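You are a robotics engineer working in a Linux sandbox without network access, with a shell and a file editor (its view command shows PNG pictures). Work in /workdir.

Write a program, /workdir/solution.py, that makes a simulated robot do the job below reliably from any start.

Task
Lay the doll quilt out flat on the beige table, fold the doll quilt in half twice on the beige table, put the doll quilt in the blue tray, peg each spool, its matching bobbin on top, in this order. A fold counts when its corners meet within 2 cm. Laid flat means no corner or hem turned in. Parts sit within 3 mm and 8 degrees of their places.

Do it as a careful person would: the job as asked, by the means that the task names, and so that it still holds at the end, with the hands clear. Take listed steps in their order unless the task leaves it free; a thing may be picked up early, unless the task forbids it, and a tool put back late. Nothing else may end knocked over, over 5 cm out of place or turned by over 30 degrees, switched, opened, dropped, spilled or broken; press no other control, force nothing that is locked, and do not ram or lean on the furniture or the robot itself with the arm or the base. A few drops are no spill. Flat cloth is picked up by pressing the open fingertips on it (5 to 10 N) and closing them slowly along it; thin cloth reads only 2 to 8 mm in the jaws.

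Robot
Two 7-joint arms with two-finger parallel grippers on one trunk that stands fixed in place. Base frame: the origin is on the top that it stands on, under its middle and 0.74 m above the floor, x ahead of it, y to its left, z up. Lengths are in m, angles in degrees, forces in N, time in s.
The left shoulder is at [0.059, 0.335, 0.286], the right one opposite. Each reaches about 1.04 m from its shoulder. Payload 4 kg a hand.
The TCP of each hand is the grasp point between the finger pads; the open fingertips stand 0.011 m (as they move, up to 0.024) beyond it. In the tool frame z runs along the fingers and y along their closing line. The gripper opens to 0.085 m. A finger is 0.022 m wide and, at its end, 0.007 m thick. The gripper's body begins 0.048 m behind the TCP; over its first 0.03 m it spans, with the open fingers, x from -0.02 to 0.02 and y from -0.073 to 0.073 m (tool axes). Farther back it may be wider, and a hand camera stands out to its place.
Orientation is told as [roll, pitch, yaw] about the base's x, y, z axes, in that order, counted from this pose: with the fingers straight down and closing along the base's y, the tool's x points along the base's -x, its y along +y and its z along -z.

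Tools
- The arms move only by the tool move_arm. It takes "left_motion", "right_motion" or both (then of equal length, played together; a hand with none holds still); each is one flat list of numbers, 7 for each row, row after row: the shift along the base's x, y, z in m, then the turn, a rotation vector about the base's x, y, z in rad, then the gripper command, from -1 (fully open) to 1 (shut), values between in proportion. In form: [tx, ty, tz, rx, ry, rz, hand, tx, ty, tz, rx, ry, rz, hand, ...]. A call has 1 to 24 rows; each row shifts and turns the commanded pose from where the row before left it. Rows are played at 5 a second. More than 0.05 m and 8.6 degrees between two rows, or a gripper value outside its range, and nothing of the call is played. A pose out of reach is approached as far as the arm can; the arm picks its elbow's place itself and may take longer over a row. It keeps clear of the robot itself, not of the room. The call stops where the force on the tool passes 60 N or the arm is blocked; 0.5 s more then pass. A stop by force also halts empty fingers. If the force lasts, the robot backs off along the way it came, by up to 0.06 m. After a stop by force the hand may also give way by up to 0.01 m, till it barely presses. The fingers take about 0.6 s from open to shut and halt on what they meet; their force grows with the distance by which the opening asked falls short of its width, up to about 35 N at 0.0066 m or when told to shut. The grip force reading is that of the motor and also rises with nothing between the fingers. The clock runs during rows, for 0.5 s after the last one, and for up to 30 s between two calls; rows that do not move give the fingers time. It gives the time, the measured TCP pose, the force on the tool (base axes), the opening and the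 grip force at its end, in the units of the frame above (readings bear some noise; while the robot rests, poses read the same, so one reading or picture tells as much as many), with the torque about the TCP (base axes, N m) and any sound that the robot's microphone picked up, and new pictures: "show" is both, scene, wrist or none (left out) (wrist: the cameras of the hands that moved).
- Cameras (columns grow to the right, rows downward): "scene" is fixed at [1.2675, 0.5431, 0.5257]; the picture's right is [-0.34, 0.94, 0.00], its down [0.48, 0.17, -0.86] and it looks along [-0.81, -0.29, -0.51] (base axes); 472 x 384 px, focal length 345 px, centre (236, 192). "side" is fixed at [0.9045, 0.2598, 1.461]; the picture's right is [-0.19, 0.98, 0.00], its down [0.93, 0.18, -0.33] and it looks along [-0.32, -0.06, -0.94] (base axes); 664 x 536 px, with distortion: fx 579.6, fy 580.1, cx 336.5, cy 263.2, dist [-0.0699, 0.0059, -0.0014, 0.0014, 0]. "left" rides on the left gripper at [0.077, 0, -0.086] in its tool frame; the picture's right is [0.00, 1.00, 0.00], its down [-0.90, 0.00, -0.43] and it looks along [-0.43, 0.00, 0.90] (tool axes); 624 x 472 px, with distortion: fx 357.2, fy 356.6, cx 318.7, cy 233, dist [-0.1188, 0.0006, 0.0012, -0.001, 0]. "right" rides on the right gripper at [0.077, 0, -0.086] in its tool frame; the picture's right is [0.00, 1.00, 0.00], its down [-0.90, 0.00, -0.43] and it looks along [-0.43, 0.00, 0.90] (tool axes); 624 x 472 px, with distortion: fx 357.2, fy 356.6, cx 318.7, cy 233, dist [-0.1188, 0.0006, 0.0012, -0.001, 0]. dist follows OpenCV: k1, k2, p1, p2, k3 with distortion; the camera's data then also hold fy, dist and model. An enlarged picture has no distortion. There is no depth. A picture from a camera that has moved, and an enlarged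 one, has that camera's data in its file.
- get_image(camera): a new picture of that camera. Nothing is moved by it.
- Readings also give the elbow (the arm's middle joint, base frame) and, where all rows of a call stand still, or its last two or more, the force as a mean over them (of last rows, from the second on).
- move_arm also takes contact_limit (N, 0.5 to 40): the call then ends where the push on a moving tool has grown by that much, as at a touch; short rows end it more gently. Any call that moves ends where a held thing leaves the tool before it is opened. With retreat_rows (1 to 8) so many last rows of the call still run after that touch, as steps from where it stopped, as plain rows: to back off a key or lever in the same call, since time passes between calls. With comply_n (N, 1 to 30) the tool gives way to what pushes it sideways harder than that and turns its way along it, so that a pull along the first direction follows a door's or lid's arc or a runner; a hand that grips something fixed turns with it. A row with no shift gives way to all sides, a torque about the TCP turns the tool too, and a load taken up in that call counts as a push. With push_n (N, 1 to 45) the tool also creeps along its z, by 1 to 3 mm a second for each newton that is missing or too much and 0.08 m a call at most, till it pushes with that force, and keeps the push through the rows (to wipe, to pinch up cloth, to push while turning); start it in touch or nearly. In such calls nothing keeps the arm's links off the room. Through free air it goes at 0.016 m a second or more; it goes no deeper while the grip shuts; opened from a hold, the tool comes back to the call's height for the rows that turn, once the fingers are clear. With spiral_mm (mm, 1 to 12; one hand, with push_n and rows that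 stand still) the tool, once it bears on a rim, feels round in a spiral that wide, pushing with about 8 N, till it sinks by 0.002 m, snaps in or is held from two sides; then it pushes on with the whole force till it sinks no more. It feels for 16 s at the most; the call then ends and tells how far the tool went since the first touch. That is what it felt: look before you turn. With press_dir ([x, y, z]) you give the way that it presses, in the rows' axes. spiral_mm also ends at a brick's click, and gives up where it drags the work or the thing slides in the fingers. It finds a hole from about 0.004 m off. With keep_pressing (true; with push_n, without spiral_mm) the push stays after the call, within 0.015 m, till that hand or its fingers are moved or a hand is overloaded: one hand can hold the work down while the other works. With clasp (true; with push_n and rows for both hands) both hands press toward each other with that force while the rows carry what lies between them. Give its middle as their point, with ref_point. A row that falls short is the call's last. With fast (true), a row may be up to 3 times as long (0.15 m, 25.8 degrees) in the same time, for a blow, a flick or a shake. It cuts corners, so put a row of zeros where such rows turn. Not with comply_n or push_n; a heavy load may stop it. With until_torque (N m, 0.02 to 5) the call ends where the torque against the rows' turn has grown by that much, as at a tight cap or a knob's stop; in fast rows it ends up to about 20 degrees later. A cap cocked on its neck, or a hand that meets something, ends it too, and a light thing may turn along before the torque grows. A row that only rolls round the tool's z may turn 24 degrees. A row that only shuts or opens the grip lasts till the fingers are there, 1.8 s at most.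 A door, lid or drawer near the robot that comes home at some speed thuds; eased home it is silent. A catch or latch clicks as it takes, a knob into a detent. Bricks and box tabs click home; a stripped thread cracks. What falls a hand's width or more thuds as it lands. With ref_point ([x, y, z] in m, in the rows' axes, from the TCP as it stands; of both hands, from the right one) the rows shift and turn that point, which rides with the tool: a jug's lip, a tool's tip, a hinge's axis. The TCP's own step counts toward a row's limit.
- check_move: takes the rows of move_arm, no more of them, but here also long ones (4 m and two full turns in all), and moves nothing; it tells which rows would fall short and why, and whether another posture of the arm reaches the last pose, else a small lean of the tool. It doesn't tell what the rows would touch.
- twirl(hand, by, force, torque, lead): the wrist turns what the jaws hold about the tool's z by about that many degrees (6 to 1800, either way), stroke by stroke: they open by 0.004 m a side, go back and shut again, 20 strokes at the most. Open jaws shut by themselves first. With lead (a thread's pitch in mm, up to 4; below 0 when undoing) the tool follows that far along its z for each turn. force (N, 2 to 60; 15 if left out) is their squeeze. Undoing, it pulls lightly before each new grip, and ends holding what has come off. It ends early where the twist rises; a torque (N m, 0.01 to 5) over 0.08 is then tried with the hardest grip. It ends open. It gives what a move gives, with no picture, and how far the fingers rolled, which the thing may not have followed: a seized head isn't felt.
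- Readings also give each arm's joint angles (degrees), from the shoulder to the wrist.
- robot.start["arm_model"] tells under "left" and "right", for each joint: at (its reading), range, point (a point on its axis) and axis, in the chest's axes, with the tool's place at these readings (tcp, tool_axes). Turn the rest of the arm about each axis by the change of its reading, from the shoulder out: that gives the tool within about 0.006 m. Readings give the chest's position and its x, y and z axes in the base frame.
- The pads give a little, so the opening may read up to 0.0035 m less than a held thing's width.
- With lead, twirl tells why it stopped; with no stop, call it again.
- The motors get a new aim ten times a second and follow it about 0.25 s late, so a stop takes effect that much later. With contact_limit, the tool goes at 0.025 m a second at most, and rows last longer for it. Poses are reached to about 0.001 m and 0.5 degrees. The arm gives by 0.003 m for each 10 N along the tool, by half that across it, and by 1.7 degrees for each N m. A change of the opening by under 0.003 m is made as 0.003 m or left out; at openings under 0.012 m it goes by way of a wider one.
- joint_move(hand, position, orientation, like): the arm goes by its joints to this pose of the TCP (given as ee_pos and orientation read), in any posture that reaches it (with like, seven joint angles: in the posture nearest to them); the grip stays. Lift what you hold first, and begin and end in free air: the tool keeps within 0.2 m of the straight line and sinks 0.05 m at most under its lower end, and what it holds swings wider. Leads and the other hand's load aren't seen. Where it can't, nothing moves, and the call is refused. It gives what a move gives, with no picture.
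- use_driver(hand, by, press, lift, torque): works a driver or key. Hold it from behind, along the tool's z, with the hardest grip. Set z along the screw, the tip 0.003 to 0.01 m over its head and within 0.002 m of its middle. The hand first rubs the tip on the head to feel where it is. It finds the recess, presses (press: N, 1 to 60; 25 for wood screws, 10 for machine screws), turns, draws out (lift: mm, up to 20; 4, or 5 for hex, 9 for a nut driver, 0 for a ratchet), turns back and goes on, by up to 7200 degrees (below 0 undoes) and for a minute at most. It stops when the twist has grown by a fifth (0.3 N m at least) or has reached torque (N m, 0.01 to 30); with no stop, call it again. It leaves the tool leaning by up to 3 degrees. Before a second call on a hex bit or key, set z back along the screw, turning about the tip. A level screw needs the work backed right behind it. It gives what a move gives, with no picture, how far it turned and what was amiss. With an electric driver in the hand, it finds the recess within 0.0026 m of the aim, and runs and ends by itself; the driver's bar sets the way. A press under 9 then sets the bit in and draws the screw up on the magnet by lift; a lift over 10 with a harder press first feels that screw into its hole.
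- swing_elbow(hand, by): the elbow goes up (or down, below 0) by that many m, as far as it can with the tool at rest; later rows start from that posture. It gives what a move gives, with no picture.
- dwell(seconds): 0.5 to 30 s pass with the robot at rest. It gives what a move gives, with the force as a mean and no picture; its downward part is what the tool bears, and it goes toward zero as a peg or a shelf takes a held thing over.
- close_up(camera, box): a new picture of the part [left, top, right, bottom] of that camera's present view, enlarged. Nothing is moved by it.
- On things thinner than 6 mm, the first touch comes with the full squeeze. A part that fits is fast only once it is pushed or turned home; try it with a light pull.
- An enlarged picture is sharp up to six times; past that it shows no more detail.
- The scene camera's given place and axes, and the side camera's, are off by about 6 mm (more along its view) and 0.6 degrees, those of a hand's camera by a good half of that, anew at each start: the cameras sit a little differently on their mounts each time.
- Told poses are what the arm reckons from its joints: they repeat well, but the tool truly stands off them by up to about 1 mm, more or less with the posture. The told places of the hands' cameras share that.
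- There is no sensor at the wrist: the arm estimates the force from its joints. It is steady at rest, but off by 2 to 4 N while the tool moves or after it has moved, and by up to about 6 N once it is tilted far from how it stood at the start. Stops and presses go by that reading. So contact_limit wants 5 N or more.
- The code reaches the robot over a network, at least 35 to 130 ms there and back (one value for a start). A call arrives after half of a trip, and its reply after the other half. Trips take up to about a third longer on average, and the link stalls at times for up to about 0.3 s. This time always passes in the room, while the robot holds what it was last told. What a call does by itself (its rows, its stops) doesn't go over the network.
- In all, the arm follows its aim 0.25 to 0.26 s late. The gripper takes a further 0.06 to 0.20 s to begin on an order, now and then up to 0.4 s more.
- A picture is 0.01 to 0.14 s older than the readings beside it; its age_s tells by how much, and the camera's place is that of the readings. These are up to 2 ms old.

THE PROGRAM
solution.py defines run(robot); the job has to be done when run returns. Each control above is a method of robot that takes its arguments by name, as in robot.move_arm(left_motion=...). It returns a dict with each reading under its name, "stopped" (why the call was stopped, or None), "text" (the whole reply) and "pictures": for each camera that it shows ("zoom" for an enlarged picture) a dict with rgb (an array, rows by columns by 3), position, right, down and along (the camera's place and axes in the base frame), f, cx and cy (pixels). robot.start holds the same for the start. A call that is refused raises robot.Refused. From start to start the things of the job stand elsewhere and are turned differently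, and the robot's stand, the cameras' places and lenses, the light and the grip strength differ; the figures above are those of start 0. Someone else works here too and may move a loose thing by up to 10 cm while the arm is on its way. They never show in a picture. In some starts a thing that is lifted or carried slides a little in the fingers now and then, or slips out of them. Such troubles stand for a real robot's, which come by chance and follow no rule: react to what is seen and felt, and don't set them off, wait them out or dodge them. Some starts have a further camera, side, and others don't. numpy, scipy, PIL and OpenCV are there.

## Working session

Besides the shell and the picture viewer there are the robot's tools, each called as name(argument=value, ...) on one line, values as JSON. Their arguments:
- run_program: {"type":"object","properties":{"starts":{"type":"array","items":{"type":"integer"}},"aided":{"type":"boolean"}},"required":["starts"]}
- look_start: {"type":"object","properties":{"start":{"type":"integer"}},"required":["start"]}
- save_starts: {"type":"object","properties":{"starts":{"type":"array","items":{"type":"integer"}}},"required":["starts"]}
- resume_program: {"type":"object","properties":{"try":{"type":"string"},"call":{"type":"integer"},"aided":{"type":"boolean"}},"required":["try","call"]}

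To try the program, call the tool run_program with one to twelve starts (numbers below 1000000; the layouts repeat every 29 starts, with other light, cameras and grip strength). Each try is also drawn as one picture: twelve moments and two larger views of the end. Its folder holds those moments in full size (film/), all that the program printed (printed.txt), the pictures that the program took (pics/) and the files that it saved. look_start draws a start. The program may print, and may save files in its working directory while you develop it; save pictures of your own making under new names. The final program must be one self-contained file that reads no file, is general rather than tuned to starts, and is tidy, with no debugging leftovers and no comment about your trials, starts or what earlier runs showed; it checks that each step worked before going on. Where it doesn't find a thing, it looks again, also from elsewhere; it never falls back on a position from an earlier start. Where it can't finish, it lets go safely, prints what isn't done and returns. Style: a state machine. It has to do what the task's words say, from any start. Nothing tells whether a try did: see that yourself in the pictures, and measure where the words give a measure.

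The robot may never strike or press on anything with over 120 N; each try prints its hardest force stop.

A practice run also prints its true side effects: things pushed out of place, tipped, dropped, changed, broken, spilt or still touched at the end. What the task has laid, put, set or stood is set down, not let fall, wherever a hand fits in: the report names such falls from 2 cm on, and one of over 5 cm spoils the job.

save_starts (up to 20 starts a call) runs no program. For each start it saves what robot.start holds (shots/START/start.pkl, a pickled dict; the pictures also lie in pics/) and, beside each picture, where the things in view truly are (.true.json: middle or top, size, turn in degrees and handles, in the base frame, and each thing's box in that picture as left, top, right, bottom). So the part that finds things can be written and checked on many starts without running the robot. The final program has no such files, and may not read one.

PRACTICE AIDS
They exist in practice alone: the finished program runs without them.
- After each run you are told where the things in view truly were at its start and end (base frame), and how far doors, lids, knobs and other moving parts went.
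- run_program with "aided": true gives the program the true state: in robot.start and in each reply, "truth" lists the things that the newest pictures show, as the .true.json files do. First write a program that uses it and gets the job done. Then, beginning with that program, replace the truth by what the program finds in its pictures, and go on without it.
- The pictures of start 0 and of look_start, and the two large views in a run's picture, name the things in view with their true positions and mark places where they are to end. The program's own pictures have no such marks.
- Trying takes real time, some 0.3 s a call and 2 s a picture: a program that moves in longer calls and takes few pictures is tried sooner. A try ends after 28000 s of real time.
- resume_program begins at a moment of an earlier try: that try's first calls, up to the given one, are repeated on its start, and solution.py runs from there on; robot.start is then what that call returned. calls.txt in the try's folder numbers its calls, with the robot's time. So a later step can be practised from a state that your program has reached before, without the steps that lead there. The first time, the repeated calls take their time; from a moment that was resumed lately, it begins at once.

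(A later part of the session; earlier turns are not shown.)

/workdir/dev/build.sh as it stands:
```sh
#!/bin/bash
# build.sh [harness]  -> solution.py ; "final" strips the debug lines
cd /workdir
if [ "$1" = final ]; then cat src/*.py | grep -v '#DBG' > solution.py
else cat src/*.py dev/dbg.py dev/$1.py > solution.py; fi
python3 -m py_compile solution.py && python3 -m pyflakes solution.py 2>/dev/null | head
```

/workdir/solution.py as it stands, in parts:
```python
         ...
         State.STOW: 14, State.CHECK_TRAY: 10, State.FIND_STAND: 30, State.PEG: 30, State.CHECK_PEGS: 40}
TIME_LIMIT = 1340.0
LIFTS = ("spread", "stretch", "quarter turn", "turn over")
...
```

View /tmp/m126.png

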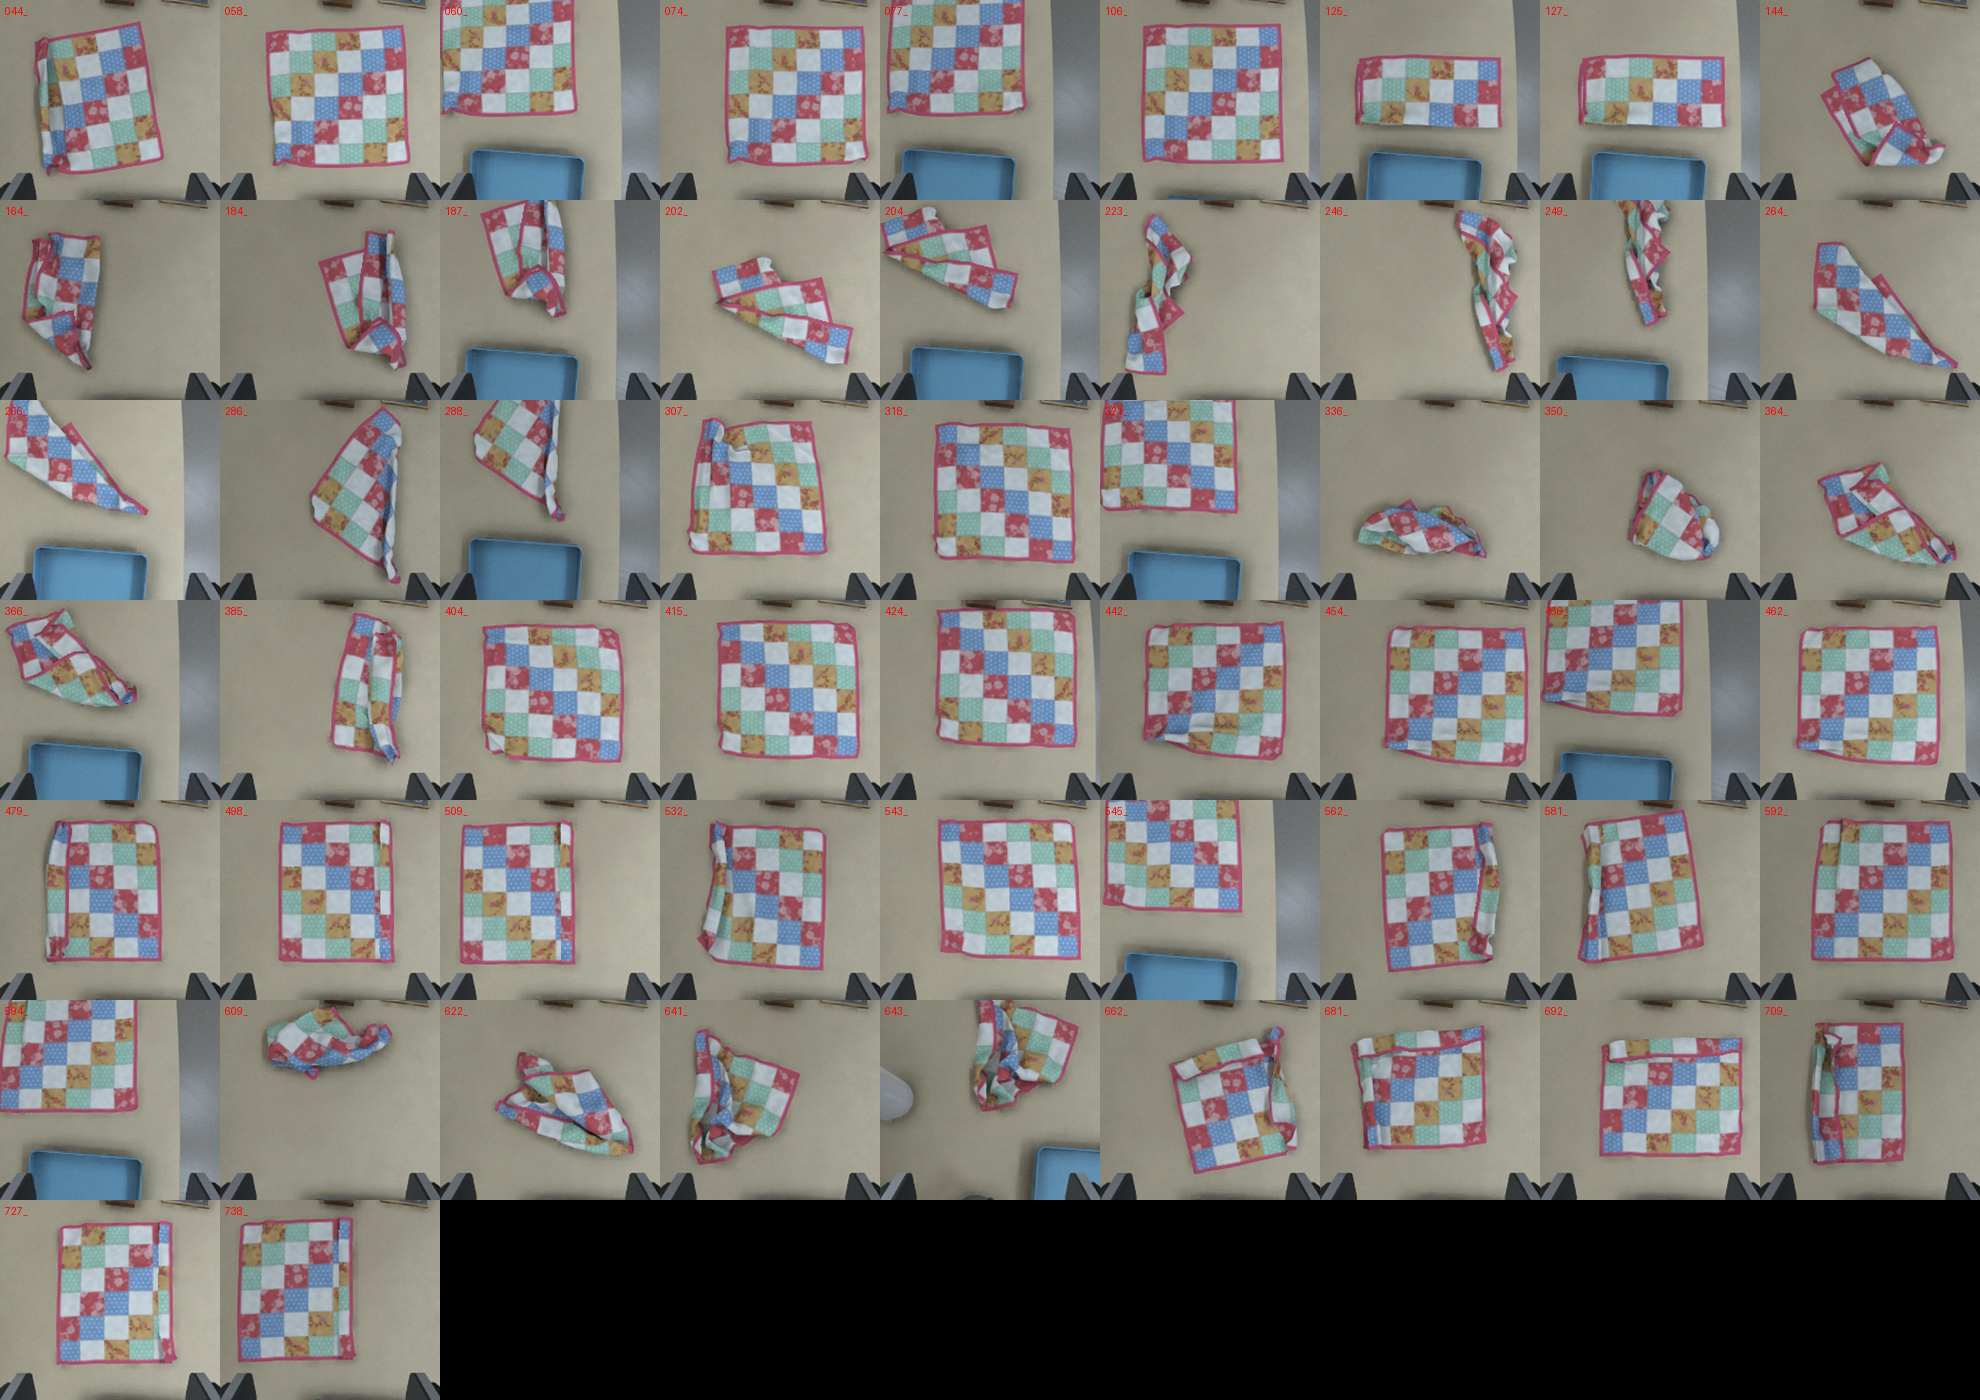

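View /tmp/m130.png

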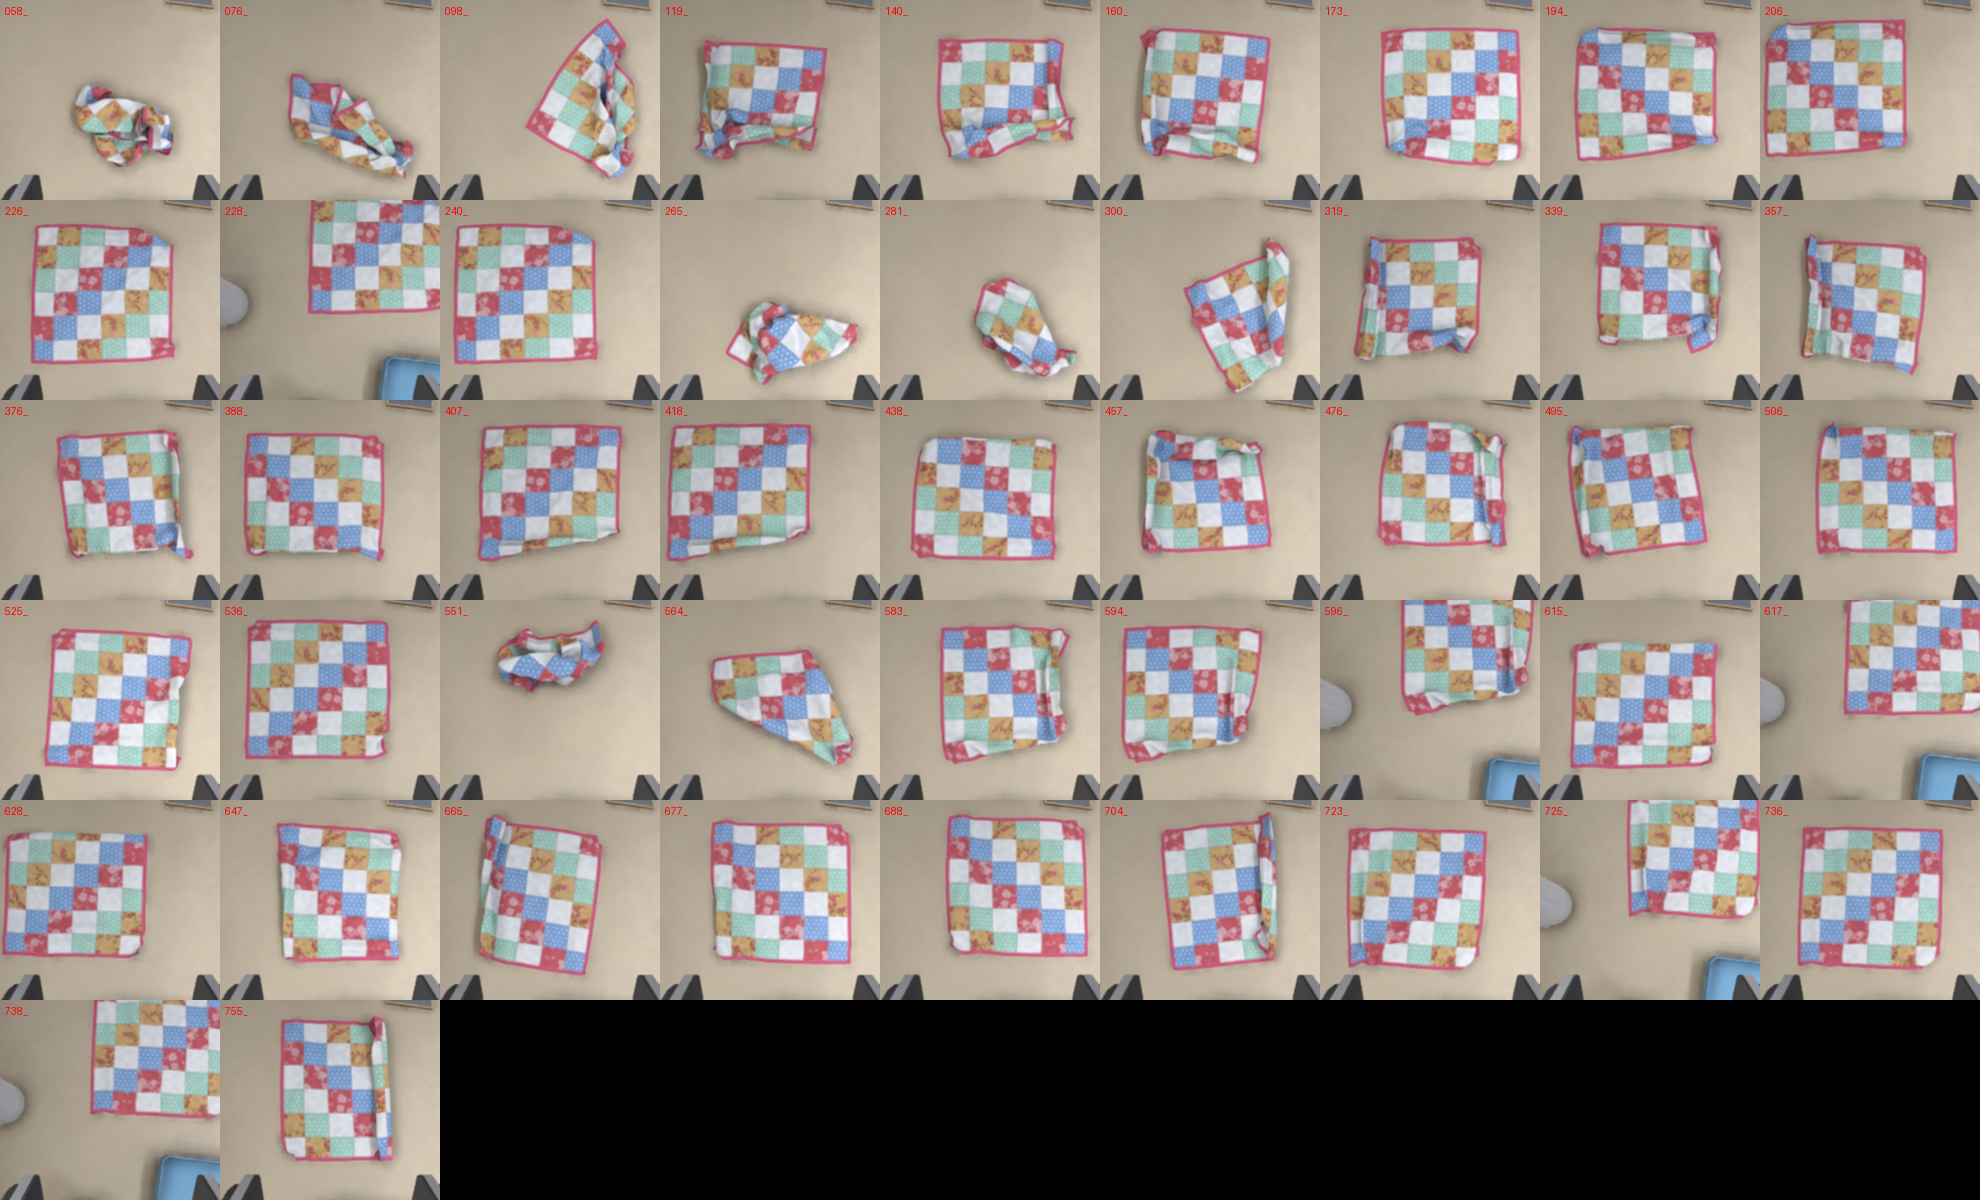

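```bash
cd /workdir; sed -i 's/^TIME_LIMIT = 1340.0/TIME_LIMIT = 550.0/' solution.py; diff solution.py bak/final_088.py
```

```text
1811c1811
< TIME_LIMIT = 550.0
---
> TIME_LIMIT = 1340.0
```

run_program(starts=[136])

```text
start 136: the program ran to its end; ended at 367 s after 219 calls; force stops 0; side effects: none; picture: runs/089_start136/film.png
truly, at the start (base frame, m): doll quilt middle [0.526, 0.493, 0.018], its own corners [[0.582, 0.489, 0.001], [0.545, 0.416, 0.001], [0.432, 0.588, 0.001], [0.579, 0.635, 0.001]], 25% lying open; beige table top [0.172, 0.082, 0.0], turned 45.0 degrees; basket top [0.212, -0.129, 0.004], turned 48.0 degrees; peg stand middle [0.69, 0.338, 0.042], turned 44.0 degrees; teal quilting spool middle [0.903, 0.335, 0.022], turned 125.0 degrees; teal bobbin middle [0.667, 0.422, 0.006], turned 155.0 degrees; orange quilting spool middle [0.779, 0.289, 0.03], turned 45.0 degrees; orange bobbin middle [0.787, 0.221, 0.014], turned 45.0 degrees
truly, at the end (base frame, m): doll quilt middle [0.215, -0.124, 0.008], its own corners [[0.102, -0.125, 0.007], [0.111, -0.124, 0.009], [0.105, -0.12, 0.005], [0.104, -0.123, 0.006]], 27% lying open; beige table top [0.172, 0.082, 0.0], turned 45.0 degrees; basket top [0.212, -0.129, 0.004], turned 48.0 degrees; peg stand middle [0.687, 0.338, 0.042], turned 45.0 degrees; teal quilting spool middle [0.711, 0.361, 0.043], turned 137.0 degrees; teal bobbin middle [0.711, 0.361, 0.071], turned 159.0 degrees; orange quilting spool middle [0.662, 0.314, 0.043], turned 47.0 degrees; orange bobbin middle [0.663, 0.313, 0.071], turned 54.0 degrees; blue tray middle [0.212, -0.129, 0.02], turned 48.0 degrees
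peg the spools and bobbins: the teal spool isn't under the hand
peg the spools and bobbins: the teal spool isn't where it was
```

```bash
cd /workdir; sed -i 's/^TIME_LIMIT = .*/TIME_LIMIT = 4000.0/' src/h_job.py; dev/build.sh final; diff solution.py bak/final_088.py; cp solution.py bak/final_last.py
```

```text
1811c1811
< TIME_LIMIT = 4000.0
---
> TIME_LIMIT = 1340.0
```

```bash
cd /workdir; python3 -m py_compile solution.py && echo compiles; diff solution.py bak/final_088.py; grep -c "DBG" solution.py; grep -n "open(\|pickle\|truth\|np.load" solution.py; for d in runs/088_start* runs/089_start136; do echo "== $d"; cat $d/printed.txt | cut -c1-110; done
```

```text
compiles
1811c1811
< TIME_LIMIT = 4000.0
---
> TIME_LIMIT = 1340.0
0
== runs/088_start124
peg the spools and bobbins: the teal bobbin isn't under the hand
== runs/088_start125
== runs/088_start126
lay the quilt out flat: stopped in row 3 (left hand): the held thing left the tool; the commanded pose is now 
lay the quilt out flat: stopped in row 3 (right hand): the held thing left the tool; the commanded pose is now
Not done: lay the quilt out flat; fold the quilt in half; fold the quilt in half again; put the quilt in the t
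== runs/088_start127
lay the quilt out flat: the left hand has no cloth
lay the quilt out flat: stopped in row 3 (left hand): the held thing left the tool; the commanded pose is now 
== runs/088_start128
== runs/088_start129
== runs/088_start130
lay the quilt out flat: stopped in row 3 (left hand): the held thing left the tool; the commanded pose is now 
lay the quilt out flat: stopped in row 3 (left hand): the held thing left the tool; the commanded pose is now 
lay the quilt out flat: stopped in row 3 (right hand): the held thing left the tool; the commanded pose is now
Not done: lay the quilt out flat; fold the quilt in half; fold the quilt in half again; put the quilt in the t
== runs/088_start131
== runs/088_start132
peg the spools and bobbins: the orange bobbin isn't under the hand
== runs/088_start133
== runs/088_start134
peg the spools and bobbins: the teal bobbin isn't in the hand
== runs/088_start135
== runs/089_start136
peg the spools and bobbins: the teal spool isn't under the hand
peg the spools and bobbins: the teal spool isn't where it was
```

View /workdir/runs/089_start136/film.png

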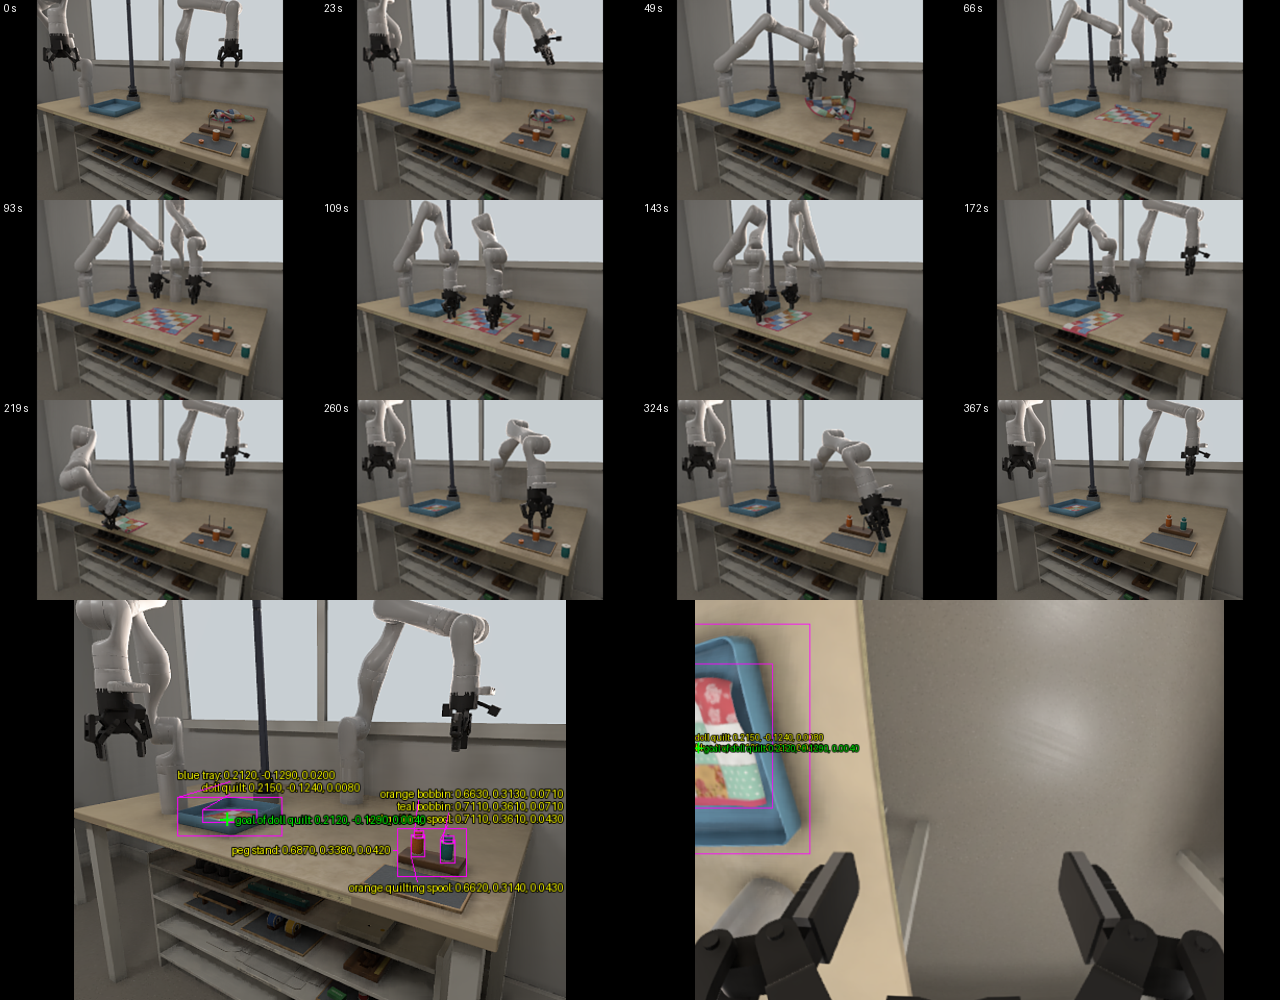

